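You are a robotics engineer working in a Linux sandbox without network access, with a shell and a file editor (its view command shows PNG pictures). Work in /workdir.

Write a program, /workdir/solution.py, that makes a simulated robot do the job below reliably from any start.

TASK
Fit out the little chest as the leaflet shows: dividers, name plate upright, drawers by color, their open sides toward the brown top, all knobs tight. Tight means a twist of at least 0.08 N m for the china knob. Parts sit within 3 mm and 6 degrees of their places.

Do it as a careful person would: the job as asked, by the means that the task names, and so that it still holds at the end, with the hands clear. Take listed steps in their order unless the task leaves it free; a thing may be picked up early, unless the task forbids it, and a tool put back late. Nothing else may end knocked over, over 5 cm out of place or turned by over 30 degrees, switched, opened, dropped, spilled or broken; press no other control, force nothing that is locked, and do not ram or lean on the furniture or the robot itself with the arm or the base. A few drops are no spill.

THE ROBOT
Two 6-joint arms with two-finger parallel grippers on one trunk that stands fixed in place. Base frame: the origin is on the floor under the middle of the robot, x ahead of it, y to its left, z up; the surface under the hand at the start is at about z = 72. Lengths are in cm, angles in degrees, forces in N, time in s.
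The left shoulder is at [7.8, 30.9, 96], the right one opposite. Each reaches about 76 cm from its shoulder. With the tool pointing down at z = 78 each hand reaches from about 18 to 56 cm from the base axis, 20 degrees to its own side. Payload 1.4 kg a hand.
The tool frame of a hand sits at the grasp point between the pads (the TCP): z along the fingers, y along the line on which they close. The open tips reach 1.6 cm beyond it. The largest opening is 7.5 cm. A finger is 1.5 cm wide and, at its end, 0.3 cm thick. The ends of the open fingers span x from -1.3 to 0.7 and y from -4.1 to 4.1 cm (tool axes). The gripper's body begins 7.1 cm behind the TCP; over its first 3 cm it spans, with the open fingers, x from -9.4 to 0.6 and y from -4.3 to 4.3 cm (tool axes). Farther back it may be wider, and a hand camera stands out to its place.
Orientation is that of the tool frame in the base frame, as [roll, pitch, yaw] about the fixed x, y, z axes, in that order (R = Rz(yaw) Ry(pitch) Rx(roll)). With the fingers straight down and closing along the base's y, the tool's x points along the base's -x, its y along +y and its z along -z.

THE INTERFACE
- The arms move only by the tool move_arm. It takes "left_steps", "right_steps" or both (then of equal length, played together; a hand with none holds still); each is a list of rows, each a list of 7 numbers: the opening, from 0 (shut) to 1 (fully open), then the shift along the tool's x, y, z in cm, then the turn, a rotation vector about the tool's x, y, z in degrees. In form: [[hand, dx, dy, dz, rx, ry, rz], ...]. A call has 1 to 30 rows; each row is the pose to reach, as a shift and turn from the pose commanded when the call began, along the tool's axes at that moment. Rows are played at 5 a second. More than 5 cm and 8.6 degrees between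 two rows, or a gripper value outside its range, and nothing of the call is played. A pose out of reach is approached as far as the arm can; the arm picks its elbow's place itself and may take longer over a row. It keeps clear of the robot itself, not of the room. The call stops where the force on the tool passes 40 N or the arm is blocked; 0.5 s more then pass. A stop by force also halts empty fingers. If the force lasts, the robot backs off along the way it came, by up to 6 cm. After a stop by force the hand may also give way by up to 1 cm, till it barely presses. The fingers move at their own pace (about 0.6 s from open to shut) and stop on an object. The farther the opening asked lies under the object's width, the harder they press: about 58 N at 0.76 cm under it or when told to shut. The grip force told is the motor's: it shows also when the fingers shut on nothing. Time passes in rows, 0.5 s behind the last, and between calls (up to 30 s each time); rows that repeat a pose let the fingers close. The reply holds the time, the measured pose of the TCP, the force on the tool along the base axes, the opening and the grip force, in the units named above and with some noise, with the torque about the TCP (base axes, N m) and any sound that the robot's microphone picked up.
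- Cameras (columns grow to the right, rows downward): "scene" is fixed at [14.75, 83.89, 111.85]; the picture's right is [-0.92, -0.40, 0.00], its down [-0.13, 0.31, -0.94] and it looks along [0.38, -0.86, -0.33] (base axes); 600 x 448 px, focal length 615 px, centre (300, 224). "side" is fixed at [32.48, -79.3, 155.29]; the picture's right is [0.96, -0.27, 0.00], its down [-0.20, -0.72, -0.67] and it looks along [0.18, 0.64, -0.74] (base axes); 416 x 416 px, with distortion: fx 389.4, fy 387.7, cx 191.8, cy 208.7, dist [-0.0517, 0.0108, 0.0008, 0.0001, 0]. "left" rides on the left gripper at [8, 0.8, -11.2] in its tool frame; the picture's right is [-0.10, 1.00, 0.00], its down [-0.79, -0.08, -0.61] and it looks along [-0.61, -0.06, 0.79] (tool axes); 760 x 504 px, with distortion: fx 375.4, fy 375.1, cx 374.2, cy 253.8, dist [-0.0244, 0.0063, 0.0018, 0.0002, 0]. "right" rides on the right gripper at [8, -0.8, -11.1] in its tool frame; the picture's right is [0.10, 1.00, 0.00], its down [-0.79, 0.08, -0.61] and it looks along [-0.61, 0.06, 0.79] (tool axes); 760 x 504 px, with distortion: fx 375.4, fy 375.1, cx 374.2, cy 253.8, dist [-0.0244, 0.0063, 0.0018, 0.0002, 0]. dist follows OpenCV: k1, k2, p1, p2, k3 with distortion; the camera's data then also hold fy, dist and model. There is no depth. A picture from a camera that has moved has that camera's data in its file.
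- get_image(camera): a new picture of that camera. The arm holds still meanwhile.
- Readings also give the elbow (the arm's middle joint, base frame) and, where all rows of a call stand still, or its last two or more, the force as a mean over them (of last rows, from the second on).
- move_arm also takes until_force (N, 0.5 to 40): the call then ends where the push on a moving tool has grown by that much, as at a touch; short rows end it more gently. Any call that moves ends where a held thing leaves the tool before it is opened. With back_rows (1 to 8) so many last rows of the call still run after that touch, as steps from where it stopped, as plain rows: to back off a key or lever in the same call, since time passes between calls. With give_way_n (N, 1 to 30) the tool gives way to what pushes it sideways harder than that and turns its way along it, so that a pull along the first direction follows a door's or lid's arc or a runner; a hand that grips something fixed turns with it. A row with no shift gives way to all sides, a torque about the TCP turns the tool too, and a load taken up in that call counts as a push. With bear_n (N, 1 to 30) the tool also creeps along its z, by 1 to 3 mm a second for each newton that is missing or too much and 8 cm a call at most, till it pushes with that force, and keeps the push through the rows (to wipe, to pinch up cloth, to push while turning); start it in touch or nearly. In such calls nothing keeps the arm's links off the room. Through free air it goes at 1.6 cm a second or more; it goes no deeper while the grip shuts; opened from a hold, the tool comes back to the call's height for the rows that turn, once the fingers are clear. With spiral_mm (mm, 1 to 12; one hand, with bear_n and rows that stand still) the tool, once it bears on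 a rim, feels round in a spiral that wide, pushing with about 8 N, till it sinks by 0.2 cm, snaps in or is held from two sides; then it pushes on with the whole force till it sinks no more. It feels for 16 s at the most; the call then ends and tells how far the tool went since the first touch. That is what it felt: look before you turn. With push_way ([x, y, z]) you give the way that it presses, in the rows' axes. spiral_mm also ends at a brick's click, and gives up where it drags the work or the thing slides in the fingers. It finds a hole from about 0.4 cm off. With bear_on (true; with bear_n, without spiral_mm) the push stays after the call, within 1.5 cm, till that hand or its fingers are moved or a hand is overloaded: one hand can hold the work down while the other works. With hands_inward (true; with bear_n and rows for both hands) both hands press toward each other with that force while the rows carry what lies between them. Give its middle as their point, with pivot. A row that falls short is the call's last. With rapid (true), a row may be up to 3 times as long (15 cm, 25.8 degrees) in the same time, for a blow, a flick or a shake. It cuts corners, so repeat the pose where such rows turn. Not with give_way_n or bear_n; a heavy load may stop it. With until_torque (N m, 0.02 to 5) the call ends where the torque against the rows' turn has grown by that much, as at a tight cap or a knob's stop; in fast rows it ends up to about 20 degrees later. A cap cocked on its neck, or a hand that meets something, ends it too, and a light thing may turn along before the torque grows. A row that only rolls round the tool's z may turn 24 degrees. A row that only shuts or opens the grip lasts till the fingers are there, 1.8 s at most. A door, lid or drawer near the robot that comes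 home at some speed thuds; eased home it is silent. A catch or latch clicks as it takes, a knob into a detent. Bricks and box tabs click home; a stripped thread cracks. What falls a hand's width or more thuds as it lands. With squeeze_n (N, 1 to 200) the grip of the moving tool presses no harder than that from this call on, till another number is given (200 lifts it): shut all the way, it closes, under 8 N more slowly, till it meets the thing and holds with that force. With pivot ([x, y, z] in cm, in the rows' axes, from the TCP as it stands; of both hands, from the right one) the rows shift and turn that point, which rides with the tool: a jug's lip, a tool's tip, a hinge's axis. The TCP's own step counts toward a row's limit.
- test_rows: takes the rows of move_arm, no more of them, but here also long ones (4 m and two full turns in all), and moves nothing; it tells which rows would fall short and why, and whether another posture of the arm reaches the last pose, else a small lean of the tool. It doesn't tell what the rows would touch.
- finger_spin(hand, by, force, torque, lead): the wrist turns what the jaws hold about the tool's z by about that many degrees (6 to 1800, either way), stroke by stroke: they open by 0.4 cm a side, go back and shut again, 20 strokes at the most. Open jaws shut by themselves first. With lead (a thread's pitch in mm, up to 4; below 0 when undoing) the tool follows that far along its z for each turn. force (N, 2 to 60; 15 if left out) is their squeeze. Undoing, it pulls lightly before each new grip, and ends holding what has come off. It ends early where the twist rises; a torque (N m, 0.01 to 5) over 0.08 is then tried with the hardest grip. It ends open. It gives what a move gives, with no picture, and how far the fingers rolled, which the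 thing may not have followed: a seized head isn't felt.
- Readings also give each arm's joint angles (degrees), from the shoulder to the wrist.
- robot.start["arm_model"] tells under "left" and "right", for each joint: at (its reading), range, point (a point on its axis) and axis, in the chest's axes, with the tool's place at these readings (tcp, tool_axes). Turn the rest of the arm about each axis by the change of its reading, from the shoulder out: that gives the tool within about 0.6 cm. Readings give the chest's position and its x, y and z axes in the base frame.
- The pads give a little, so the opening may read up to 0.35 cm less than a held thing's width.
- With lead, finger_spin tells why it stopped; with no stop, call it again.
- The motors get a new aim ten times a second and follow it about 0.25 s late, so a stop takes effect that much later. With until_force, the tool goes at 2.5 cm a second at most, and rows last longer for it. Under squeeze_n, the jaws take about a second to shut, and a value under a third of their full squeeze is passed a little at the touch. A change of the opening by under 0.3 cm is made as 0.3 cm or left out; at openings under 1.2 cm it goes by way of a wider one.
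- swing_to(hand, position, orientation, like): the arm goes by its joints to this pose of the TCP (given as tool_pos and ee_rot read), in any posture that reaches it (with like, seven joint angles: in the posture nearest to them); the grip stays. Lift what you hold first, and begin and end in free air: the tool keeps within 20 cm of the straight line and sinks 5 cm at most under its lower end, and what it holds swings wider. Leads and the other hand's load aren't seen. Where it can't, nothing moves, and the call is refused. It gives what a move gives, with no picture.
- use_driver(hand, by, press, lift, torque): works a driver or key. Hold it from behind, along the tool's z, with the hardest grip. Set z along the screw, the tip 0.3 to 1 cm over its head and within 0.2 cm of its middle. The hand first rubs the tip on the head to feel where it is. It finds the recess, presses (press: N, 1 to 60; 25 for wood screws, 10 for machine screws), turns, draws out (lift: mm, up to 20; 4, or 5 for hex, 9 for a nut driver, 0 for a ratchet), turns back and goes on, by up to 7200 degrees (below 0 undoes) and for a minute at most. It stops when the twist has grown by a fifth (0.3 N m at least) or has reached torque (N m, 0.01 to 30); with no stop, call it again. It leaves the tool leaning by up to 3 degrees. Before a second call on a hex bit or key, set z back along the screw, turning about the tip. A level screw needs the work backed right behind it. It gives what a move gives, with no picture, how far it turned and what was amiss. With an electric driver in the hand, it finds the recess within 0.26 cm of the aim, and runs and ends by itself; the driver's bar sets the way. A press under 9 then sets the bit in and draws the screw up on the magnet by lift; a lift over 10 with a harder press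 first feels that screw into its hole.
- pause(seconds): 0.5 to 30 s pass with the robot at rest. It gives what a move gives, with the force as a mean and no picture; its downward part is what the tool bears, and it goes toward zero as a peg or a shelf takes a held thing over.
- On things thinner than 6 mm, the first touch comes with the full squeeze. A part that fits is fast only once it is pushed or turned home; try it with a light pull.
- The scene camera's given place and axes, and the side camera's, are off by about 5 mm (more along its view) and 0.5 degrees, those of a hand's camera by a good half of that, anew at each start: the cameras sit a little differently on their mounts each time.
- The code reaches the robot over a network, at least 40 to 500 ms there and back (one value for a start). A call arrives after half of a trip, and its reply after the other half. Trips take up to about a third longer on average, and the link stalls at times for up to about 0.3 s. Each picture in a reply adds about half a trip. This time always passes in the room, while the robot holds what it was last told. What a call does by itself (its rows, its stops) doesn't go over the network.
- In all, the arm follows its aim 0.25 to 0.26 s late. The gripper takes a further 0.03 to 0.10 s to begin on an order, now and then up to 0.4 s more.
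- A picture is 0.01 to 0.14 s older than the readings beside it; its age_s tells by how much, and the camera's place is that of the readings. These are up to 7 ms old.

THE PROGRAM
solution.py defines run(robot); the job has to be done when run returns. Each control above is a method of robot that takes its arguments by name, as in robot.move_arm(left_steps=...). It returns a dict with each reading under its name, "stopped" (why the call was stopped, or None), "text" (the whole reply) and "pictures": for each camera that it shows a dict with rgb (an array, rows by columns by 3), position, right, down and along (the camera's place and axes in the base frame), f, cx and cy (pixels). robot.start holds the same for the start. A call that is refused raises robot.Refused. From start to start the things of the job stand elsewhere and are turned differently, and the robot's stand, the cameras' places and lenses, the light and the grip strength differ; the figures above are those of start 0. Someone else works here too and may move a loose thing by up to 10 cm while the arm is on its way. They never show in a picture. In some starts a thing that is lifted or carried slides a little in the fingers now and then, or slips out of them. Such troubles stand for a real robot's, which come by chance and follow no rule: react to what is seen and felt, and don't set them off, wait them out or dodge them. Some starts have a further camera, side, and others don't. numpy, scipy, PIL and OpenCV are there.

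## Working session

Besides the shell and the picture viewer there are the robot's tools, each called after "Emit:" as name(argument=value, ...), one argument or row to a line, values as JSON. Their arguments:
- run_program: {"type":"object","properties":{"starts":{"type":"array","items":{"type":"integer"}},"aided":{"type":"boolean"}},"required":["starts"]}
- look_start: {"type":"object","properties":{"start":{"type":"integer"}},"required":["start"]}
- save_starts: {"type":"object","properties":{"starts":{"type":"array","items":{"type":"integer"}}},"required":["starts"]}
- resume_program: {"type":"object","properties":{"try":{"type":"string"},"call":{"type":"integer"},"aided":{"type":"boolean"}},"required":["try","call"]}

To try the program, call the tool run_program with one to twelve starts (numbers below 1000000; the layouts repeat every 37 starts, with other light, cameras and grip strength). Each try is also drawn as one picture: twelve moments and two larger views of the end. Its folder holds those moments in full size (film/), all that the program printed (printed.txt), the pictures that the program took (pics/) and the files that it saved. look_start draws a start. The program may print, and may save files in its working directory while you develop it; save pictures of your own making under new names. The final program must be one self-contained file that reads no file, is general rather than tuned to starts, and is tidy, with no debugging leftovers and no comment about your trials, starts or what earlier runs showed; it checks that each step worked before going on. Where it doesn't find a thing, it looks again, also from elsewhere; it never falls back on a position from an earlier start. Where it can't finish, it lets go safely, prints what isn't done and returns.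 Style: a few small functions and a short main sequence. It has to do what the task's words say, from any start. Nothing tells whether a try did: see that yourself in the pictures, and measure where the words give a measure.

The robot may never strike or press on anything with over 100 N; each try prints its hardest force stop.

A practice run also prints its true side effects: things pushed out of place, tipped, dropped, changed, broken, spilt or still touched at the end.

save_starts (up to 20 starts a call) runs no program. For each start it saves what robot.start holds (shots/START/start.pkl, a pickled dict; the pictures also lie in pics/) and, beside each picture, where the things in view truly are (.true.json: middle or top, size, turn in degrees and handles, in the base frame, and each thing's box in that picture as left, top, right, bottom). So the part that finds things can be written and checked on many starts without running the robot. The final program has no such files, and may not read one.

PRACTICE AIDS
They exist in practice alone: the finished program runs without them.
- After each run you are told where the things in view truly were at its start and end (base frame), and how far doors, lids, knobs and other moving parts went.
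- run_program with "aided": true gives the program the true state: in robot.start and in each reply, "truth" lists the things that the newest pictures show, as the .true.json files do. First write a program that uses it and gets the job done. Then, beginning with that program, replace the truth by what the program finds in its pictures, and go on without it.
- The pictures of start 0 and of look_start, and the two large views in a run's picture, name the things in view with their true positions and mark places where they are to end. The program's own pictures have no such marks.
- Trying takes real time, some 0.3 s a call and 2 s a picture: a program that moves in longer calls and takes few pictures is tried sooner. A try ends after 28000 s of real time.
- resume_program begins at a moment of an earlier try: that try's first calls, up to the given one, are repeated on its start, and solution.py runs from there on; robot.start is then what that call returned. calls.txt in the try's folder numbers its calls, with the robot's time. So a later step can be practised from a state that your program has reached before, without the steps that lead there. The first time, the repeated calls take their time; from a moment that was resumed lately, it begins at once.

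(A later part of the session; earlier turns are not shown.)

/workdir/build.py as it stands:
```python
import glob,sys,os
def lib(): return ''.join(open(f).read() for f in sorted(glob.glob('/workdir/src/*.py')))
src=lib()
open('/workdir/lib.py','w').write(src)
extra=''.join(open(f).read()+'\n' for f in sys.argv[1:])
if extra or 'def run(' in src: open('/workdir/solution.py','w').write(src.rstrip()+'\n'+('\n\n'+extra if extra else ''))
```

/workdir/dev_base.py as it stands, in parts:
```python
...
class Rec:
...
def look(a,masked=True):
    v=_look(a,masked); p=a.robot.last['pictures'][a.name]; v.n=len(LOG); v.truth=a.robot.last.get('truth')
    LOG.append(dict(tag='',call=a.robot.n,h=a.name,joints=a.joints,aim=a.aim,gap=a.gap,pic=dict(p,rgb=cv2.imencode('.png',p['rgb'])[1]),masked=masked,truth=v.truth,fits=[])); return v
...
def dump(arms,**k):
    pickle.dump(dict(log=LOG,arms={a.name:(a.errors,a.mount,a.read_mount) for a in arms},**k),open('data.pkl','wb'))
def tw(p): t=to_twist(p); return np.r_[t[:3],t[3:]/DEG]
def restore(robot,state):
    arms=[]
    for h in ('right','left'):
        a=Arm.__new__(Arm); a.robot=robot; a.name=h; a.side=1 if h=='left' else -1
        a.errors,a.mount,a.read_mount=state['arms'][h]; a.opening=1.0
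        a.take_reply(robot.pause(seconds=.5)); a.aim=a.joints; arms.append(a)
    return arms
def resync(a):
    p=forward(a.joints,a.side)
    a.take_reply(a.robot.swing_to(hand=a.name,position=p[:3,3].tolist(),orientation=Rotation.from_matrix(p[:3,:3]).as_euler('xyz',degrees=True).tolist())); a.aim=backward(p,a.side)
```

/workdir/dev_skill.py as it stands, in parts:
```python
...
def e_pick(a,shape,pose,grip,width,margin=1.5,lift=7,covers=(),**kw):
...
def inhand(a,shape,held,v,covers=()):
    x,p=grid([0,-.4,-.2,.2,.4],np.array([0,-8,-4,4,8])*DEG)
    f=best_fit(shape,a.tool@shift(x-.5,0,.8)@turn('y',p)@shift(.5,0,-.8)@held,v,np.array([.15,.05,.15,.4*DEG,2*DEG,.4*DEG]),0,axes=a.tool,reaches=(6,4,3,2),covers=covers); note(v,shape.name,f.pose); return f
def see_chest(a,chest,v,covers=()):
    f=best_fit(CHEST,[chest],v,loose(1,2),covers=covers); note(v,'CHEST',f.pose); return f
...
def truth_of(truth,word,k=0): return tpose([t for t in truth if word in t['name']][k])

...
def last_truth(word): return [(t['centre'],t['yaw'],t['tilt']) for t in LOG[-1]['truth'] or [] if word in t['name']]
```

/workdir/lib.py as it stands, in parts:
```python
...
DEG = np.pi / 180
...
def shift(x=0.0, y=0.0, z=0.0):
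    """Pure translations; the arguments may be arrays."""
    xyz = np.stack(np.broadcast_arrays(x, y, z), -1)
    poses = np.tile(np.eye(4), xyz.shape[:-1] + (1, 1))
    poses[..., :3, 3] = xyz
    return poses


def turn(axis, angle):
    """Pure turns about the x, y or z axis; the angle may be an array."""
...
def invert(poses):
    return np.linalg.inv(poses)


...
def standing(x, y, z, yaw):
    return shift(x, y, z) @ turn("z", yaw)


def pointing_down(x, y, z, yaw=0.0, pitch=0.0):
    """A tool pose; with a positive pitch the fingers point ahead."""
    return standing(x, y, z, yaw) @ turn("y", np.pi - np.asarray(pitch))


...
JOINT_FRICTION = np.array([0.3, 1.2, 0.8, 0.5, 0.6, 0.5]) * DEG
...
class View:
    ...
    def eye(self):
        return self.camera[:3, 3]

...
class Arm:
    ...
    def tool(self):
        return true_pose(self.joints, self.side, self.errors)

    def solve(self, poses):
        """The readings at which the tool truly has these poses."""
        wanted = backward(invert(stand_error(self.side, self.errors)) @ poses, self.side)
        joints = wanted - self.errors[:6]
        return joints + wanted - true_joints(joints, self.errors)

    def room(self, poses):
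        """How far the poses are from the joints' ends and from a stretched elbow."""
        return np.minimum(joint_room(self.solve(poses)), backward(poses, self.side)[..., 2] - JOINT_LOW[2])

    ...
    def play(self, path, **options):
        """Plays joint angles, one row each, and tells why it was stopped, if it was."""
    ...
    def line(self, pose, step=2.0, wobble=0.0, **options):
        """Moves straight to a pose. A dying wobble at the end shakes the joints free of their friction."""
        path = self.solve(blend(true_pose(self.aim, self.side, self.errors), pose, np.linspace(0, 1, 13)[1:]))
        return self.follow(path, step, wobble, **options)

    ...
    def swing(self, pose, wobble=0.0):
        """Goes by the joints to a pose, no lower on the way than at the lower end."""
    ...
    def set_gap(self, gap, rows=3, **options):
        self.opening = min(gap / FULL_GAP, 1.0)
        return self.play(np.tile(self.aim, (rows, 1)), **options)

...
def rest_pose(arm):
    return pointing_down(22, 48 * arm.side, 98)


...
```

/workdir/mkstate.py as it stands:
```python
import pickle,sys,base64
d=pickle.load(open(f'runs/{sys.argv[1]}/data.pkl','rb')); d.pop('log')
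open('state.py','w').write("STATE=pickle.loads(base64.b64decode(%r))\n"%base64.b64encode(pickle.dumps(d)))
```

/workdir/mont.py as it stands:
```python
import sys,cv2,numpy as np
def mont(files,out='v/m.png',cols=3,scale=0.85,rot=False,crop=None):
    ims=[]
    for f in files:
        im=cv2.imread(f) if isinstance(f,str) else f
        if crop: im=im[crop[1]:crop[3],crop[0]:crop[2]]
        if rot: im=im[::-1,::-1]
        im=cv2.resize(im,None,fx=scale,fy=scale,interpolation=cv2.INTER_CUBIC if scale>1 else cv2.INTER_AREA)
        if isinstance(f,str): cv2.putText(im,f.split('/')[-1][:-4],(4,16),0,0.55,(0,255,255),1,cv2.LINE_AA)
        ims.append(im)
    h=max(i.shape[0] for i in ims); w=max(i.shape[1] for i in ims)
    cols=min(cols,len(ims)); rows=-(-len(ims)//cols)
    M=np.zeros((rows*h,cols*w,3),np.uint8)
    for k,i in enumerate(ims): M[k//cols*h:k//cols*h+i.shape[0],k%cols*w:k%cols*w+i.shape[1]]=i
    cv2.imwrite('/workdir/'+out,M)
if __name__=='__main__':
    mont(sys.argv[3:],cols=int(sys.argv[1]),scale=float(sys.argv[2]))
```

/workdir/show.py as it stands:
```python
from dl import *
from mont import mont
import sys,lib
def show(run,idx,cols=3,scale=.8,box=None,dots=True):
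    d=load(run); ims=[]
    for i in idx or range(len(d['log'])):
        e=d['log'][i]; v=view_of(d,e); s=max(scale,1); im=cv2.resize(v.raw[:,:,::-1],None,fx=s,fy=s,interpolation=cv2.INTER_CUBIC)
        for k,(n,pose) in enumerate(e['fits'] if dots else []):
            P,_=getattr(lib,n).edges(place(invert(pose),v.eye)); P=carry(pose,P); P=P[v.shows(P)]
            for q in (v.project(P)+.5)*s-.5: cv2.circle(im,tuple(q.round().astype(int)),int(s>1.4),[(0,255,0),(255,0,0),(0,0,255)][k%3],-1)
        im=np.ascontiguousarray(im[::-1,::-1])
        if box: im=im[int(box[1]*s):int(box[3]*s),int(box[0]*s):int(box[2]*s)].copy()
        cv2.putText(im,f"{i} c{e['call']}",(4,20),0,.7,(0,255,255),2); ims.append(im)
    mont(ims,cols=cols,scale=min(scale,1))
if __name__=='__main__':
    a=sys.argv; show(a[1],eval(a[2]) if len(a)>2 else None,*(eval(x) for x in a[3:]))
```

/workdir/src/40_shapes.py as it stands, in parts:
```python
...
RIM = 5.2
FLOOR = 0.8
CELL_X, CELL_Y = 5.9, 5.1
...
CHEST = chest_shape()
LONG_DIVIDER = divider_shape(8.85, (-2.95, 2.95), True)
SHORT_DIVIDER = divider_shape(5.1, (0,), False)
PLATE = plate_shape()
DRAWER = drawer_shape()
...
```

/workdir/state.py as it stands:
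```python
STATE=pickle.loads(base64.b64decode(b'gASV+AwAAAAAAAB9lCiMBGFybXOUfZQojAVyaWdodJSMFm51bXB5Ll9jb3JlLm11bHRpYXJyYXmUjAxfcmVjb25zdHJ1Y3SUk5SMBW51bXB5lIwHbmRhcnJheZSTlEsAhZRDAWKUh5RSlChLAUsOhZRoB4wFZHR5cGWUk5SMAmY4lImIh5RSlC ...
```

Emit:
resume_program(
  try="010_start26",
  call=60,
  aided=true,
)

```text
start 26: the program ran to its end; ended at 327 s after 118 calls; force stops 0; side effects: cc long is still touched; picture: runs/015_start26/film.png
truly, at the start (base frame, cm): little chest frame middle [33.4, 7.1, 74.9], turned 6.0 degrees; long divider middle [47.7, -21.5, 75.1], turned -90.0 degrees; short divider middle [38.0, -25.0, 75.1], turned 0.0 degrees; short divider middle [38.0, -30.3, 75.1], turned 0.0 degrees; name plate middle [22.0, -36.2, 72.5], turned -160.0 degrees; red mini drawer middle [32.5, 35.0, 76.0], turned -92.0 degrees; yellow mini drawer middle [43.5, 42.3, 76.0], turned -152.0 degrees; green mini drawer middle [19.2, 43.1, 76.0], turned 152.0 degrees; pink mini drawer middle [37.9, 23.9, 75.1], turned 124.0 degrees; teal mini drawer middle [32.7, 43.2, 76.0], turned -71.0 degrees; grey mini drawer middle [28.6, 23.4, 75.1], turned -115.0 degrees; china knob middle [39.8, -7.3, 73.2], turned -22.0 degrees; china knob middle [41.5, -18.8, 74.1], turned 0.0 degrees; china knob middle [32.6, -5.2, 73.2], turned -15.0 degrees; china knob middle [34.5, -18.8, 74.1], turned 0.0 degrees; china knob middle [23.7, -4.0, 73.1], turned 56.0 degrees
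truly, at the end (base frame, cm): little chest frame middle [33.1, 6.9, 74.9], turned 8.0 degrees; long divider middle [33.1, 6.0, 80.7], turned 8.0 degrees; short divider middle [38.1, -25.0, 75.1], turned 0.0 degrees; short divider middle [38.1, -30.3, 75.1], turned 0.0 degrees; name plate middle [22.0, -36.2, 72.5], turned -160.0 degrees; red mini drawer middle [32.5, 35.0, 76.0], turned -92.0 degrees; yellow mini drawer middle [43.5, 42.3, 76.0], turned -152.0 degrees; green mini drawer middle [19.2, 43.1, 76.0], turned 152.0 degrees; pink mini drawer middle [37.9, 23.9, 75.1], turned 124.0 degrees; teal mini drawer middle [32.7, 43.2, 76.0], turned -71.0 degrees; grey mini drawer middle [28.6, 23.4, 75.1], turned -115.0 degrees; china knob middle [39.8, -7.3, 73.2], turned -22.0 degrees; china knob middle [41.7, -18.8, 74.1], turned 0.0 degrees; china knob middle [32.6, -5.2, 73.2], turned -15.0 degrees; china knob middle [34.6, -18.8, 74.1], turned 0.0 degrees; china knob middle [23.7, -4.0, 73.1], turned 56.0 degrees
, 6.3, 78.6], 7.0, 2) 63
 twist  q 0.86 0.81 [ 0.49 -0.01 -1.57  0.23 -0.95  0.02] piv -1.6 [-0.02  0.17  0.39] ([33.4, 6.3, 78.0], 7.0, 2) 65
 a      q 0.78 0.83 [-0.38 -0.07  1.47  0.08 -1.52  0.2 ] piv 2.7 [ 0.06 -0.05 -0.04] ([32.8, 6.1, 81.2], 7.0, 2) 68
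 b      q 0.84 0.82 [ 0.05 -0.05  1.73  0.01 -5.53  0.06] piv -0.4 [ 0.02 -0.07 -0.06] ([33.0, 6.2, 82.0], 7.0, 5) 70
 P1     q 0.79 0.82 [ 0.35  0.07 -0.86  0.28 -6.32 -0.12] piv -1.0 [ 0.04  0.01 -0.06] ([33.2, 6.3, 79.5], 7.0, 5) 73
 P2     q 0.77 0.81 [ 0.2   0.03 -0.76 -0.01  0.44 -0.11] piv 0.1 [-0.14 -0.06 -0.04] ([33.3, 6.3, 78.6], 7.0, 2) 76
 twist  q 0.83 0.81 [ 0.24 -0.03 -1.07  0.05 -0.07  0.14] piv -0.2 [-0.06  0.16  0.31] ([33.3, 6.2, 78.3], 7.0, 1) 78
 a      q 0.79 0.83 [-0.27 -0.09  1.34  0.25 -2.87  0.46] piv 1.5 [ 0.07 -0.08 -0.02] ([32.9, 6.1, 81.2], 8.0, 3) 81
 b      q 0.82 0.83 [ 0.04 -0.02  1.37  0.05 -5.06  0.18] piv -0.2 [ 0.07 -0.05 -0.15] ([33.0, 6.2, 81.5], 7.0, 5) 83
 P1     q 0.73 0.81 [ 0.3   0.06 -0.75  0.03 -7.48 -0.34] piv -2.5 [-0.01 -0.01  0.05] ([33.1, 6.2, 79.3], 7.0, 5) 86
 P2     q 0.74 0.85 [ 0.09  0.03 -0.48 -0.08  1.54 -0.19] piv 0.9 [-0.16 -0.1   0.03] ([33.3, 6.2, 78.3], 7.0, 3) 89
 twist  q 0.82 0.80 [ 0.11 -0.05 -1.4   0.04  1.61  0.16] piv 1.0 [-0.01  0.2   0.48] ([33.3, 6.2, 77.6], 8.0, 2) 91
 a      q 0.75 0.82 [-0.04  0.09  1.29  0.39 -3.86  0.48] piv 0.6 [ 0.04 -0.09 -0.12] ([32.9, 6.3, 81.2], 8.0, 4) 94
 b      q 0.78 0.83 [-0.07  0.04  1.52  0.09 -5.08  0.28] piv -0.1 [ 0.11 -0.11 -0.19] ([32.8, 6.2, 81.7], 8.0, 5) 96
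 P1     q 0.81 0.82 [ 0.23  0.06 -0.58  0.38 -5.04 -0.2 ] piv 0.3 [-0.08  0.09  0.11] ([33.1, 6.2, 79.6], 7.0, 5) 99
 P2     q 0.78 0.81 [ 0.09  0.03 -0.73  0.11  0.   -0.11] piv -0.7 [-0.06 -0.07 -0.12] ([33.2, 6.2, 78.6], 7.0, 1) 102
 twist  q 0.78 0.82 [ 0.12 -0.04 -0.95 -0.09  0.12  0.2 ] piv 0.1 [-0.05  0.15  0.33] ([33.2, 6.2, 78.4], 8.0, 1) 104
 a      q 0.76 0.83 [-0.18  0.02  1.35  0.29 -3.36  0.42] piv 0.6 [ 0.08 -0.05 -0.03] ([32.9, 6.2, 81.2], 8.0, 3) 107
 b      q 0.80 0.83 [ 0.09  0.04  1.46  0.21 -5.4   0.06] piv -0.3 [ 0.07 -0.07 -0.11] ([33.0, 6.2, 81.6], 7.0, 5) 109
 P1     q 0.76 0.81 [ 0.33  0.   -0.81  0.11 -5.71 -0.27] piv -0.5 [-0.05 -0.02  0.1 ] ([33.1, 6.1, 79.5], 7.0, 5) 112
 P2     q 0.77 0.83 [ 0.15  0.06 -0.74 -0.02  0.43 -0.41] piv -0.3 [-0.08 -0.05  0.04] ([33.2, 6.1, 78.6], 7.0, 1) 115
 twist  q 0.86 0.83 [ 0.18 -0.04 -0.8  -0.2   0.41  0.23] piv 0.1 [-0.09  0.15  0.31] ([33.2, 6.1, 78.6], 8.0, 1) 117
```

```bash
cd /workdir && cat runs/015_start26/printed.txt | cut -c1-190 | head -16
```

```text
 see 0.9043110366370333 [ 0.21  0.24 -0.01  0.08 -0.27  0.24]
 see 0.7614728809832205 [ 0.05  0.    0.07 -0.04 -0.17 -0.1 ]
 at [ 0.04  0.23 -0.68 -0.66  0.24 -0.14]
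 at [ 0.1   0.27 -0.04 -0.67  0.24 -0.24]
 gap 0.42
 held 0.7603063284557156 [ 0.1   0.05 -0.06  0.52 -0.03 -0.14] gap 0.42
 a      q 0.86 0.84 [ 0.35  0.31  2.41  0.45 -4.96 -0.5 ] piv -0.2 [0.1  0.04 0.11] ([33.5, 6.6, 82.6], 5.0, 5) 16
 b      q 0.76 0.82 [ 0.01 -0.02  1.14 -0.68 -4.93 -0.03] piv -0.1 [ 0.07 -0.04 -0.2 ] ([33.1, 6.3, 81.3], 6.0, 5) 18
 P1     q 0.80 0.83 [ 0.2   0.06 -0.57  0.3  -5.08 -0.14] piv -0.1 [-0.05 -0.01  0.05] ([33.3, 6.4, 79.6], 6.0, 5) 21
 P2     q 0.80 0.84 [ 0.19  0.03 -0.74  0.03  0.26 -0.07] piv -0.7 [-0.03 -0.01 -0.18] ([33.4, 6.4, 78.7], 6.0, 1) 24
 twist  q 0.85 0.80 [ 0.26 -0.03 -0.91 -0.03 -0.15  0.15] piv -0.0 [-0.1   0.17  0.43] ([33.5, 6.4, 78.5], 6.0, 1) 26
 a      q 0.76 0.83 [ 0.12 -0.14  1.25  0.07 -5.01  0.25] piv -1.1 [ 0.08 -0.07 -0.05] ([33.1, 6.2, 81.2], 7.0, 3) 29
 b      q 0.74 0.83 [-0.13  0.19  1.74  0.18 -3.46  0.51] piv 1.8 [ 0.08 -0.13 -0.15] ([33.0, 6.6, 81.7], 7.0, 3) 31
 P1     q 0.79 0.83 [ 0.35  0.06 -0.88  0.07 -6.29 -0.44] piv -1.5 [-0.03  0.04  0.2 ] ([33.3, 6.3, 79.3], 6.0, 4) 34
 P2     q 0.82 0.83 [ 0.09  0.05 -0.53  0.28  2.05 -0.13] piv 1.5 [-0.12 -0.05  0.05] ([33.4, 6.4, 78.6], 6.0, 3) 37
 twist  q 0.81 0.81 [ 0.41 -0.03 -1.34  0.03 -1.99 -0.13] piv -2.8 [-0.06  0.18  0.45] ([33.5, 6.3, 78.0], 7.0, 1) 39
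```

```bash
cd /workdir && python show.py 015_start26 "[1,2,4,5,6,11]" 6 2 "(320,100,450,504)"
```

```text
(no output)
```

View /workdir/v/m.png

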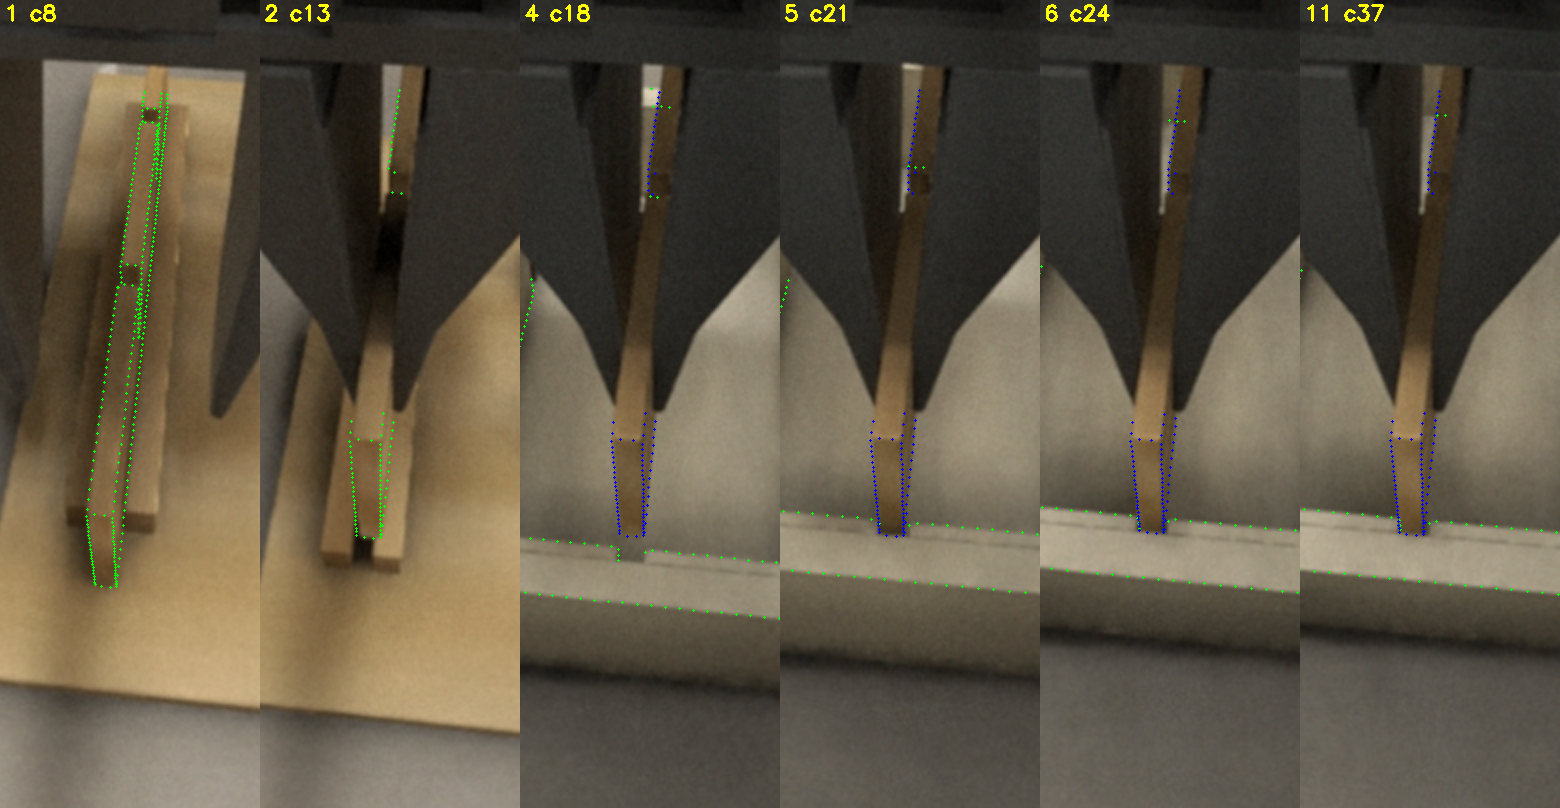

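```bash
cd /workdir && cat > dev_skill2.py <<'E'
def shake(a,poses,amp=1.3,**kw):
    n=len(poses); k=np.arange(n)[:,None]
    period=np.array([4,6,6,6,5,4.5]); ph=np.array([0,0,np.pi,0,0,0])
    d=np.clip(1.5*np.sin(2*np.pi*k/period+ph+.4),-1,1)*JOINT_FRICTION*amp*np.minimum(1,(n-1-k)/4)
    return a.play(a.solve(poses)+d,**kw)
class J:
    def __init__(s,a,sh,held,chest,seat,word): s.a,s.sh,s.held,s.chest,s.seat,s.word=a,sh,held,chest,seat,word
    def measure(s,tag,ref=np.eye(4),refit=True):
        a=s.a; v=a.look(); c=see_chest(a,s.chest,v,[(a.tool@s.held,s.sh.boxes)]+[(s.chest@p,b) for p,b in INSIDE]); q=0
        slip=np.zeros(6)
        if refit:
            h=inhand(a,s.sh,s.held,v,[(c.pose,CHEST.boxes)]); slip=tw(invert(a.tool@s.held)@h.pose); s.held=invert(a.tool)@h.pose; q=h.quality
        moved=tw(invert(s.chest)@c.pose)[[0,1,5]]; s.chest=c.pose
        e=tw(invert(s.chest@s.seat@ref)@a.tool@s.held@ref)
        print(' %-5s q %.2f %.2f'%(tag,q,c.quality),e,'slip',slip[:3].round(1),'mv',moved.round(1),[t for t in last_truth(s.word) if t[0][2]>74.95 and abs(t[0][0]-s.chest[0,3])<10 and abs(t[0][1]-s.chest[1,3])<10][-1:],a.robot.n); return e
    def at(s,rel): return s.chest@s.seat@rel@invert(s.held)
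INSIDE=[]
def leave(a,width,margin=.8):
    a.set_gap(width+2*margin,rows=4); a.line(shift(z=6)@a.tool,step=1.5)
def e_divider(a,sh,half,pose,chest,seat,word):
    grip=pointing_down(2.3-half,0,4.0,0,0); tilt=np.degrees(1.5/2/half)
    held=e_pick(a,sh,pose,grip,.5,covers=[(pose,np.array([[(1-half,-1.15,0),(half-1,1.15,1.35)]]))])
    j=J(a,sh,held,chest,seat,word); ref=shift(-half)
    def end(x,y,z,tilt,yaw=0): return j.at(shift(-half+x,y,4.4+z)@turn('z',yaw)@turn('y',-np.asarray(tilt)*DEG)@shift(half))
    a.swing(end(.1,0,4,tilt))
    for trial in range(4):
        a.line(end(0,0,1.5,tilt)); j.measure('a',ref)
        a.line(end(0,0,1.5,tilt),wobble=1); j.measure('b',ref)
        k=np.arange(22)
        shake(a,end(0,.2*np.sin(k*2*np.pi/9)*(k<18),np.interp(k,[0,3,21],[1,.3,-1]),tilt))
        e=j.measure('P1',ref,False)
        if e[2]<4.1 and abs(e[1])<.12:
            shake(a,end(-.2,0,-1,np.interp(k,[0,2,21],[1,.7,-.3])*tilt,np.sin(k*2*np.pi/7)*.1/half)); j.measure('P2',ref,False)
            shake(a,end(0,0,np.interp(k[:12],[0,11],[-1,-4.6]),0)); e=j.measure('home',ref,False)
            if e[2]<.8: break
        a.line(shift(z=3)@a.tool,step=1)
    leave(a,.5); INSIDE.append((seat,sh.boxes)); a.look(); print(last_truth(word))
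    return j.chest
def e_insert(a,sh,pose,grip,width,chest,seat,word,entry,release,test,spiral=.15):
    held=e_pick(a,sh,pose,grip,width,margin=.9,lift=8)
    j=J(a,sh,held,chest,seat,word); a.swing(j.at(shift(z=entry+4)))
    for trial in range(5):
        a.line(j.at(shift(z=entry+1.5))); j.measure('a')
        a.line(j.at(shift(z=entry+1.5)),wobble=1); j.measure('b')
        k=np.arange(22); r=spiral*np.minimum(k/10,1)*(k<18)
        shake(a,j.at(shift(r*np.cos(k*.8),r*np.sin(k*.8),entry+np.interp(k,[0,3,21],[1,.3,-1.2]))))
        e=j.measure('P1',refit=False)
        if e[2]<entry-test: break
    if release<entry-1.2:
        shake(a,j.at(shift(z=np.linspace(entry-1.2,release,10)))); j.measure('P2',refit=False)
    return j
E
cat > e6.py <<'E'
def run(robot):
    robot=Rec(robot); arms=restore(robot,STATE); a=arms[0]; resync(a); chest=STATE['chest']; T=STATE['truth']
    try:
        chest=e_divider(a,LONG_DIVIDER,8.85,truth_of(T,'long'),chest,shift(z=FLOOR),'long')
        for k,x in enumerate((2.95,-2.95)):
            chest=e_divider(a,SHORT_DIVIDER,5.1,truth_of(T,'short',k),chest,standing(x,0,FLOOR,90*DEG),'short')
        print('calls',robot.n)
    finally: dump(arms,chest=chest,truth=T,inside=INSIDE)
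E
python build.py dev_base.py state.py dev_skill.py dev_skill2.py e6.py
```

```text
(no output)
```

Emit:
resume_program(
  try="010_start26",
  call=60,
  aided=true,
)

```text
start 26: the program ran to its end; ended at 294 s after 99 calls; force stops 0; side effects: none; picture: runs/016_start26/film.png
truly, at the start (base frame, cm): little chest frame middle [33.4, 7.1, 74.9], turned 6.0 degrees; long divider middle [47.7, -21.5, 75.1], turned -90.0 degrees; short divider middle [38.0, -25.0, 75.1], turned 0.0 degrees; short divider middle [38.0, -30.3, 75.1], turned 0.0 degrees; name plate middle [22.0, -36.2, 72.5], turned -160.0 degrees; red mini drawer middle [32.5, 35.0, 76.0], turned -92.0 degrees; yellow mini drawer middle [43.5, 42.3, 76.0], turned -152.0 degrees; green mini drawer middle [19.2, 43.1, 76.0], turned 152.0 degrees; pink mini drawer middle [37.9, 23.9, 75.1], turned 124.0 degrees; teal mini drawer middle [32.7, 43.2, 76.0], turned -71.0 degrees; grey mini drawer middle [28.6, 23.4, 75.1], turned -115.0 degrees; china knob middle [39.8, -7.3, 73.2], turned -22.0 degrees; china knob middle [41.5, -18.8, 74.1], turned 0.0 degrees; china knob middle [32.6, -5.2, 73.2], turned -15.0 degrees; china knob middle [34.5, -18.8, 74.1], turned 0.0 degrees; china knob middle [23.7, -4.0, 73.1], turned 56.0 degrees
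truly, at the end (base frame, cm): little chest frame middle [33.4, 7.0, 74.9], turned 6.0 degrees; long divider middle [33.5, 6.3, 74.8], turned 6.0 degrees; short divider middle [36.5, 6.6, 74.8], turned 96.0 degrees; short divider middle [30.6, 5.9, 74.8], turned 96.0 degrees; name plate middle [22.0, -36.2, 72.5], turned -160.0 degrees; red mini drawer middle [32.5, 35.0, 76.0], turned -92.0 degrees; yellow mini drawer middle [43.5, 42.3, 76.0], turned -152.0 degrees; green mini drawer middle [19.2, 43.1, 76.0], turned 152.0 degrees; pink mini drawer middle [37.9, 23.9, 75.1], turned 124.0 degrees; teal mini drawer middle [32.7, 43.2, 76.0], turned -71.0 degrees; grey mini drawer middle [28.6, 23.4, 75.1], turned -115.0 degrees; china knob middle [39.8, -7.3, 73.2], turned -22.0 degrees; china knob middle [41.7, -18.7, 74.1], turned -1.0 degrees; china knob middle [32.6, -5.2, 73.2], turned -15.0 degrees; china knob middle [34.7, -18.7, 74.1], turned -1.0 degrees; china knob middle [23.7, -4.0, 73.1], turned 56.0 degrees
 0.04  0.06  0.1  -0.13] gap 0.42
 a     q 0.71 0.95 [ 0.06 -0.32  6.74 -1.3  -8.85 -0.66] slip [ 0. -0.  0.] mv [-0.2 -0.1  0.1] [([36.7, 6.2, 82.4], 95.0, 9)] 43
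 b     q 0.80 0.95 [-0.08  0.11  5.94  0.12 -8.08 -0.05] slip [-0.  0. -0.] mv [ 0. -0. -0.] [([36.3, 6.1, 81.6], 96.0, 8)] 45
 P1    q 0.00 0.93 [-0.22  0.02  4.34 -0.17 -8.1  -0.14] slip [0. 0. 0.] mv [ 0.  0. -0.] [([36.4, 6.0, 80.0], 96.0, 8)] 48
 a     q 0.80 0.96 [ 0.08 -0.27  6.18 -0.34 -8.11 -0.15] slip [ 0. -0. -0.] mv [ 0.  -0.1 -0.1] [([36.7, 6.3, 81.9], 96.0, 8)] 51
 b     q 0.79 0.95 [-0.17  0.06  5.77  0.18 -7.95  0.05] slip [-0. -0. -0.] mv [ 0.   0.1 -0. ] [([36.4, 6.0, 81.5], 96.0, 8)] 53
 P1    q 0.00 0.92 [ 0.15 -0.05  3.86 -0.02 -8.85  0.12] slip [0. 0. 0.] mv [-0.   0.   0.1] [([36.5, 6.3, 79.6], 96.0, 9)] 56
 P2    q 0.00 0.93 [ 0.06  0.02  3.8   0.16  1.16 -0.54] slip [0. 0. 0.] mv [ 0.  -0.1  0.4] [([36.5, 6.6, 78.7], 96.0, 1)] 59
 home  q 0.00 0.90 [ 0.15 -0.05  0.45 -0.24 -0.27  0.17] slip [0. 0. 0.] mv [ 0.1 -0.1 -0.2] [([36.4, 6.6, 75.5], 96.0, 0)] 61
[([36.5, 6.6, 74.8], 96.0, 0), ([38.1, -30.2, 75.1], 0.0, 0)]
 see 0.8690906463342477 [ 0.44 -0.16  0.05  0.65 -0.24 -0.46]
 see 0.8125587661361582 [ 0.04  0.11  0.01 -0.46 -0.22  0.2 ]
 at [-0.33  0.03 -0.42 -0.65 -0.68 -0.06]
 at [-0.31  0.05 -0.03 -0.65 -0.59 -0.05]
 gap 0.42
 held 0.7842815762415402 [-0.25 -0.01 -0.08 -0.21  0.25 -0.14] gap 0.42
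 a     q 0.62 0.91 [-0.14 -0.39  6.64 -0.84 -8.51 -0.28] slip [-0.  0.  0.] mv [-0.2  0.2  0.1] [([31.0, 5.4, 82.3], 96.0, 8)] 78
 b     q 0.74 0.93 [ 0.04  0.13  5.71  0.26 -8.23  0.11] slip [ 0.  0. -0.] mv [ 0.1 -0.1 -0.2] [([30.4, 5.5, 81.3], 96.0, 8)] 80
 P1    q 0.00 0.91 [-0.25 -0.02  4.37 -0.19 -8.22 -0.08] slip [0. 0. 0.] mv [-0.  0.  0.] [([30.6, 5.3, 80.0], 96.0, 8)] 83
 a     q 0.67 0.91 [-0.02 -0.18  6.56 -0.58 -8.67 -0.11] slip [ 0. -0. -0.] mv [-0.  -0.   0.1] [([30.8, 5.5, 82.3], 96.0, 9)] 86
 b     q 0.71 0.92 [-0.01 -0.02  6.01 -0.06 -8.51  0.09] slip [ 0.  0. -0.] mv [ 0. -0. -0.] [([30.6, 5.5, 81.7], 96.0, 9)] 88
 P1    q 0.00 0.89 [ 0.15  0.    3.63 -0.21 -8.79 -0.06] slip [0. 0. 0.] mv [ 0.1 -0.  -0.1] [([30.6, 5.6, 79.4], 96.0, 9)] 91
 P2    q 0.00 0.92 [ 0.04  0.03  3.79  0.18  1.29 -0.36] slip [0. 0. 0.] mv [-0.1 -0.   0.3] [([30.6, 5.9, 78.7], 96.0, 1)] 94
 home  q 0.00 0.90 [ 0.15 -0.04  0.5  -0.5  -0.54  0.21] slip [0. 0. 0.] mv [ 0.1 -0.  -0.2] [([30.6, 6.0, 75.6], 96.0, 1)] 96
[([36.5, 6.6, 74.8], 96.0, 0), ([30.6, 5.9, 74.8], 96.0, 0)]
calls 99
```

```bash
cd /workdir && cat runs/016_start26/printed.txt | cut -c1-190 | head -16
```

```text
 see 0.8901765360836452 [ 0.26  0.26 -0.02  0.23 -0.26  0.18]
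 see 0.7606943695914041 [ 0.01 -0.    0.06 -0.02 -0.22 -0.05]
 at [ 0.07  0.3  -0.67 -0.49  0.2  -0.05]
 at [ 0.1   0.32 -0.1  -0.79  0.31 -0.05]
 gap 0.42
 held 0.735329884945258 [ 0.04  0.04 -0.1   0.36  0.09 -0.12] gap 0.42
 a     q 0.87 0.83 [ 0.25  0.14  6.62  0.55 -4.97 -0.39] slip [ 0.1 -0.  -0.1] mv [0.1 0.  0.1] [([33.4, 6.4, 82.4], 5.0, 5)] 16
 b     q 0.76 0.82 [-0.05  0.05  5.83 -0.25 -5.    0.35] slip [-0.  0.  0.] mv [ 0.  -0.  -0.1] [([33.1, 6.4, 81.6], 6.0, 5)] 18
 P1    q 0.00 0.82 [ 0.15  0.01  3.74  0.13 -5.29 -0.15] slip [0. 0. 0.] mv [-0.  -0.   0.1] [([33.3, 6.3, 79.6], 6.0, 5)] 21
 P2    q 0.00 0.84 [ 0.05  0.04  3.44 -0.18  0.5  -0.19] slip [0. 0. 0.] mv [ 0.  -0.1 -0.2] [([33.4, 6.3, 78.4], 6.0, 1)] 24
 home  q 0.00 0.79 [ 0.09  0.05  0.45  0.39 -0.14 -0.16] slip [0. 0. 0.] mv [-0.   0.1  0.1] [([33.4, 6.3, 75.5], 6.0, 0)] 26
[([33.4, 6.3, 74.8], 6.0, 0)]
 see 0.9214769524296893 [ 0.58 -0.01 -0.03  0.73 -0.45 -0.02]
 see 0.8835388658106885 [-0.05 -0.09  0.08 -0.24  0.06 -0.2 ]
 at [-0.32  0.11 -0.49 -0.36 -0.44 -0.21]
 at [-0.31  0.1   0.07 -0.36 -0.45 -0.21]
```

```bash
cd /workdir && tail -3 runs/016_start26/calls.txt && python mkstate.py 016_start26 && cat > e7.py <<'E'
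def best_grip(a,pose,seatpose,grips):
    return max(grips,key=lambda g:min(a.room(pose@g[0]),a.room(seatpose@g[0]),a.room(shift(z=8)@seatpose@g[0])))
def run(robot):
    robot=Rec(robot); arms=restore(robot,STATE); a=arms[0]; resync(a); chest=STATE['chest']; T=STATE['truth']; INSIDE[:]=STATE['inside']
    try:
        pose=truth_of(T,'plate'); seat=shift(0,6.85,RIM)
        g,w=best_grip(a,pose,chest@seat,[(pointing_down(0,0,1.85,y*DEG)@shift(.2),5.4) for y in (90,-90)])
        print(a.room(pose@g)/DEG,a.room(chest@seat@g)/DEG)
        j=e_insert(a,PLATE,pose,g,w,chest,seat,'plate',.75,.5,.4); leave(a,5.4,.5); a.look(); print(last_truth('plate')); chest=j.chest
        a.swing(rest_pose(a)); a=arms[1]; resync(a)
        for word,x,y in (('red',-1,1),('pink',-1,-1),('yellow',0,1)):
            pose=truth_of(T,word); seat=shift(x*CELL_X,y*CELL_Y/2,FLOOR)
            g,w=best_grip(a,pose,chest@seat,[(pointing_down(0,0,5.7,y*DEG)@shift(.3),5.7 if y%180 else 4.9) for y in (0,90,180,270)])
            print(word,w,a.room(pose@g)/DEG,a.room(chest@seat@g)/DEG)
            j=e_insert(a,DRAWER,pose,g,w,chest,seat,word,4.4,1.2,.5); leave(a,w,.5); a.look(); print(last_truth(word)); chest=j.chest; INSIDE.append((seat,DRAWER.boxes))
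        print('calls',robot.n)
    finally: dump(arms,chest=chest,truth=T,inside=INSIDE)
E
python build.py dev_base.py state.py dev_skill.py dev_skill2.py e7.py
```

```text
157 291.6 s move_arm
158 293.4 s move_arm
159 293.7 s get_image
```

Emit:
resume_program(
  try="016_start26",
  call=159,
  aided=true,
)

```text
start 26: the program crashed; ended at 323 s after 21 calls; force stops 0; side effects: none; picture: runs/017_start26/film.png
truly, at the start (base frame, cm): little chest frame middle [33.4, 7.1, 74.9], turned 6.0 degrees; long divider middle [47.7, -21.5, 75.1], turned -90.0 degrees; short divider middle [38.0, -25.0, 75.1], turned 0.0 degrees; short divider middle [38.0, -30.3, 75.1], turned 0.0 degrees; name plate middle [22.0, -36.2, 72.5], turned -160.0 degrees; red mini drawer middle [32.5, 35.0, 76.0], turned -92.0 degrees; yellow mini drawer middle [43.5, 42.3, 76.0], turned -152.0 degrees; green mini drawer middle [19.2, 43.1, 76.0], turned 152.0 degrees; pink mini drawer middle [37.9, 23.9, 75.1], turned 124.0 degrees; teal mini drawer middle [32.7, 43.2, 76.0], turned -71.0 degrees; grey mini drawer middle [28.6, 23.4, 75.1], turned -115.0 degrees; china knob middle [39.8, -7.3, 73.2], turned -22.0 degrees; china knob middle [41.5, -18.8, 74.1], turned 0.0 degrees; china knob middle [32.6, -5.2, 73.2], turned -15.0 degrees; china knob middle [34.5, -18.8, 74.1], turned 0.0 degrees; china knob middle [23.7, -4.0, 73.1], turned 56.0 degrees
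truly, at the end (base frame, cm): little chest frame middle [33.4, 7.0, 74.9], turned 6.0 degrees; long divider middle [33.5, 6.3, 74.8], turned 6.0 degrees; short divider middle [36.5, 6.6, 74.8], turned 96.0 degrees; short divider middle [30.6, 5.9, 74.8], turned 96.0 degrees; name plate middle [22.0, -36.2, 72.5], turned -160.0 degrees; red mini drawer middle [32.5, 35.0, 76.0], turned -92.0 degrees; yellow mini drawer middle [43.5, 42.3, 76.0], turned -152.0 degrees; green mini drawer middle [19.2, 43.1, 76.0], turned 152.0 degrees; pink mini drawer middle [37.9, 23.9, 75.1], turned 124.0 degrees; teal mini drawer middle [32.7, 43.2, 76.0], turned -71.0 degrees; grey mini drawer middle [28.6, 23.4, 75.1], turned -115.0 degrees; china knob middle [39.8, -7.3, 73.2], turned -22.0 degrees; china knob middle [41.7, -18.7, 74.1], turned -1.0 degrees; china knob middle [32.6, -5.2, 73.2], turned -15.0 degrees; china knob middle [34.7, -18.7, 74.1], turned -1.0 degrees; china knob middle [23.7, -4.0, 73.1], turned 56.0 degrees
-0.5292925906563236 -19.07637353653873
 see 0.7668540560889425 [-0.1   0.37  0.05 -0.04  0.    0.51]
 see 0.781170083879684 [-0.    0.    0.02 -0.01 -0.    0.03]
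 at [ -0.57  -0.01 -10.6    0.08   0.29   0.94]
 at [ -0.57  -0.01 -10.6    0.08   0.29   0.94]
 gap 0.0
 held 0.2616264909816871 [  0.02   0.42 -10.49  -0.56  -0.07   0.09] gap 0.0
 a     q 0.20 0.95 [ 0.2  -4.36  5.55 -1.19 -0.01 14.16] slip [-0.1 -0.3  0. ] mv [ 0.  -0.   0.2] [] 18
 b     q 0.20 0.95 [ 0.26 -4.82  5.44 -3.2   0.02 14.19] slip [-0.1 -0.5 -0. ] mv [ 0.  0. -0.] [] 20
Traceback (most recent call last):
  File "solution.py", line 899, in run
    j=e_insert(a,PLATE,pose,g,w,chest,seat,'plate',.75,.5,.4); leave(a,5.4,.5); a.look(); print(last_truth('plate')); chest=j.chest
  File "solution.py", line 884, in e_insert
    shake(a,j.at(shift(r*np.cos(k*.8),r*np.sin(k*.8),entry+np.interp(k,[0,3,21],[1,.3,-1.2]))))
    ~~~~~^^^^^^^^^^^^^^^^^^^^^^^^^^^^^^^^^^^^^^^^^^^^^^^^^^^^^^^^^^^^^^^^^^^^^^^^^^^^^^^^^^^^^^
  File "solution.py", line 843, in shake
    return a.play(a.solve(poses)+d,**kw)
           ~~~~~~^^^^^^^^^^^^^^^^^^^^^^^
  File "solution.py", line 468, in play
    self.take_reply(self.robot.move_arm(**{self.name + "_steps": self.rows(part)}, **options))
                    ~~~~~~~~~~~~~~~~~~~^^^^^^^^^^^^^^^^^^^^^^^^^^^^^^^^^^^^^^^^^^^^^^^^^^^^^^
  File "solution.py", line 764, in f
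    s.last=getattr(s.r,n)(**k); s.n+=1; return s.last
           ~~~~~~~~~~~~~~^^^^^
Refused: row 1 steps farther than a row can; nothing moved
```

```bash
cd /workdir && cat runs/017_start26/printed.txt | cut -c1-170 | head -26
```

```text
-0.5292925906563236 -19.07637353653873
 see 0.7668540560889425 [-0.1   0.37  0.05 -0.04  0.    0.51]
 see 0.781170083879684 [-0.    0.    0.02 -0.01 -0.    0.03]
 at [ -0.57  -0.01 -10.6    0.08   0.29   0.94]
 at [ -0.57  -0.01 -10.6    0.08   0.29   0.94]
 gap 0.0
 held 0.2616264909816871 [  0.02   0.42 -10.49  -0.56  -0.07   0.09] gap 0.0
 a     q 0.20 0.95 [ 0.2  -4.36  5.55 -1.19 -0.01 14.16] slip [-0.1 -0.3  0. ] mv [ 0.  -0.   0.2] [] 18
 b     q 0.20 0.95 [ 0.26 -4.82  5.44 -3.2   0.02 14.19] slip [-0.1 -0.5 -0. ] mv [ 0.  0. -0.] [] 20
Traceback (most recent call last):
  File "solution.py", line 899, in run
    j=e_insert(a,PLATE,pose,g,w,chest,seat,'plate',.75,.5,.4); leave(a,5.4,.5); a.look(); print(last_truth('plate')); chest=j.chest
  File "solution.py", line 884, in e_insert
    shake(a,j.at(shift(r*np.cos(k*.8),r*np.sin(k*.8),entry+np.interp(k,[0,3,21],[1,.3,-1.2]))))
    ~~~~~^^^^^^^^^^^^^^^^^^^^^^^^^^^^^^^^^^^^^^^^^^^^^^^^^^^^^^^^^^^^^^^^^^^^^^^^^^^^^^^^^^^^^^
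  File "solution.py", line 843, in shake
    return a.play(a.solve(poses)+d,**kw)
           ~~~~~~^^^^^^^^^^^^^^^^^^^^^^^
  File "solution.py", line 468, in play
    self.take_reply(self.robot.move_arm(**{self.name + "_steps": self.rows(part)}, **options))
                    ~~~~~~~~~~~~~~~~~~~^^^^^^^^^^^^^^^^^^^^^^^^^^^^^^^^^^^^^^^^^^^^^^^^^^^^^^
  File "solution.py", line 764, in f
```

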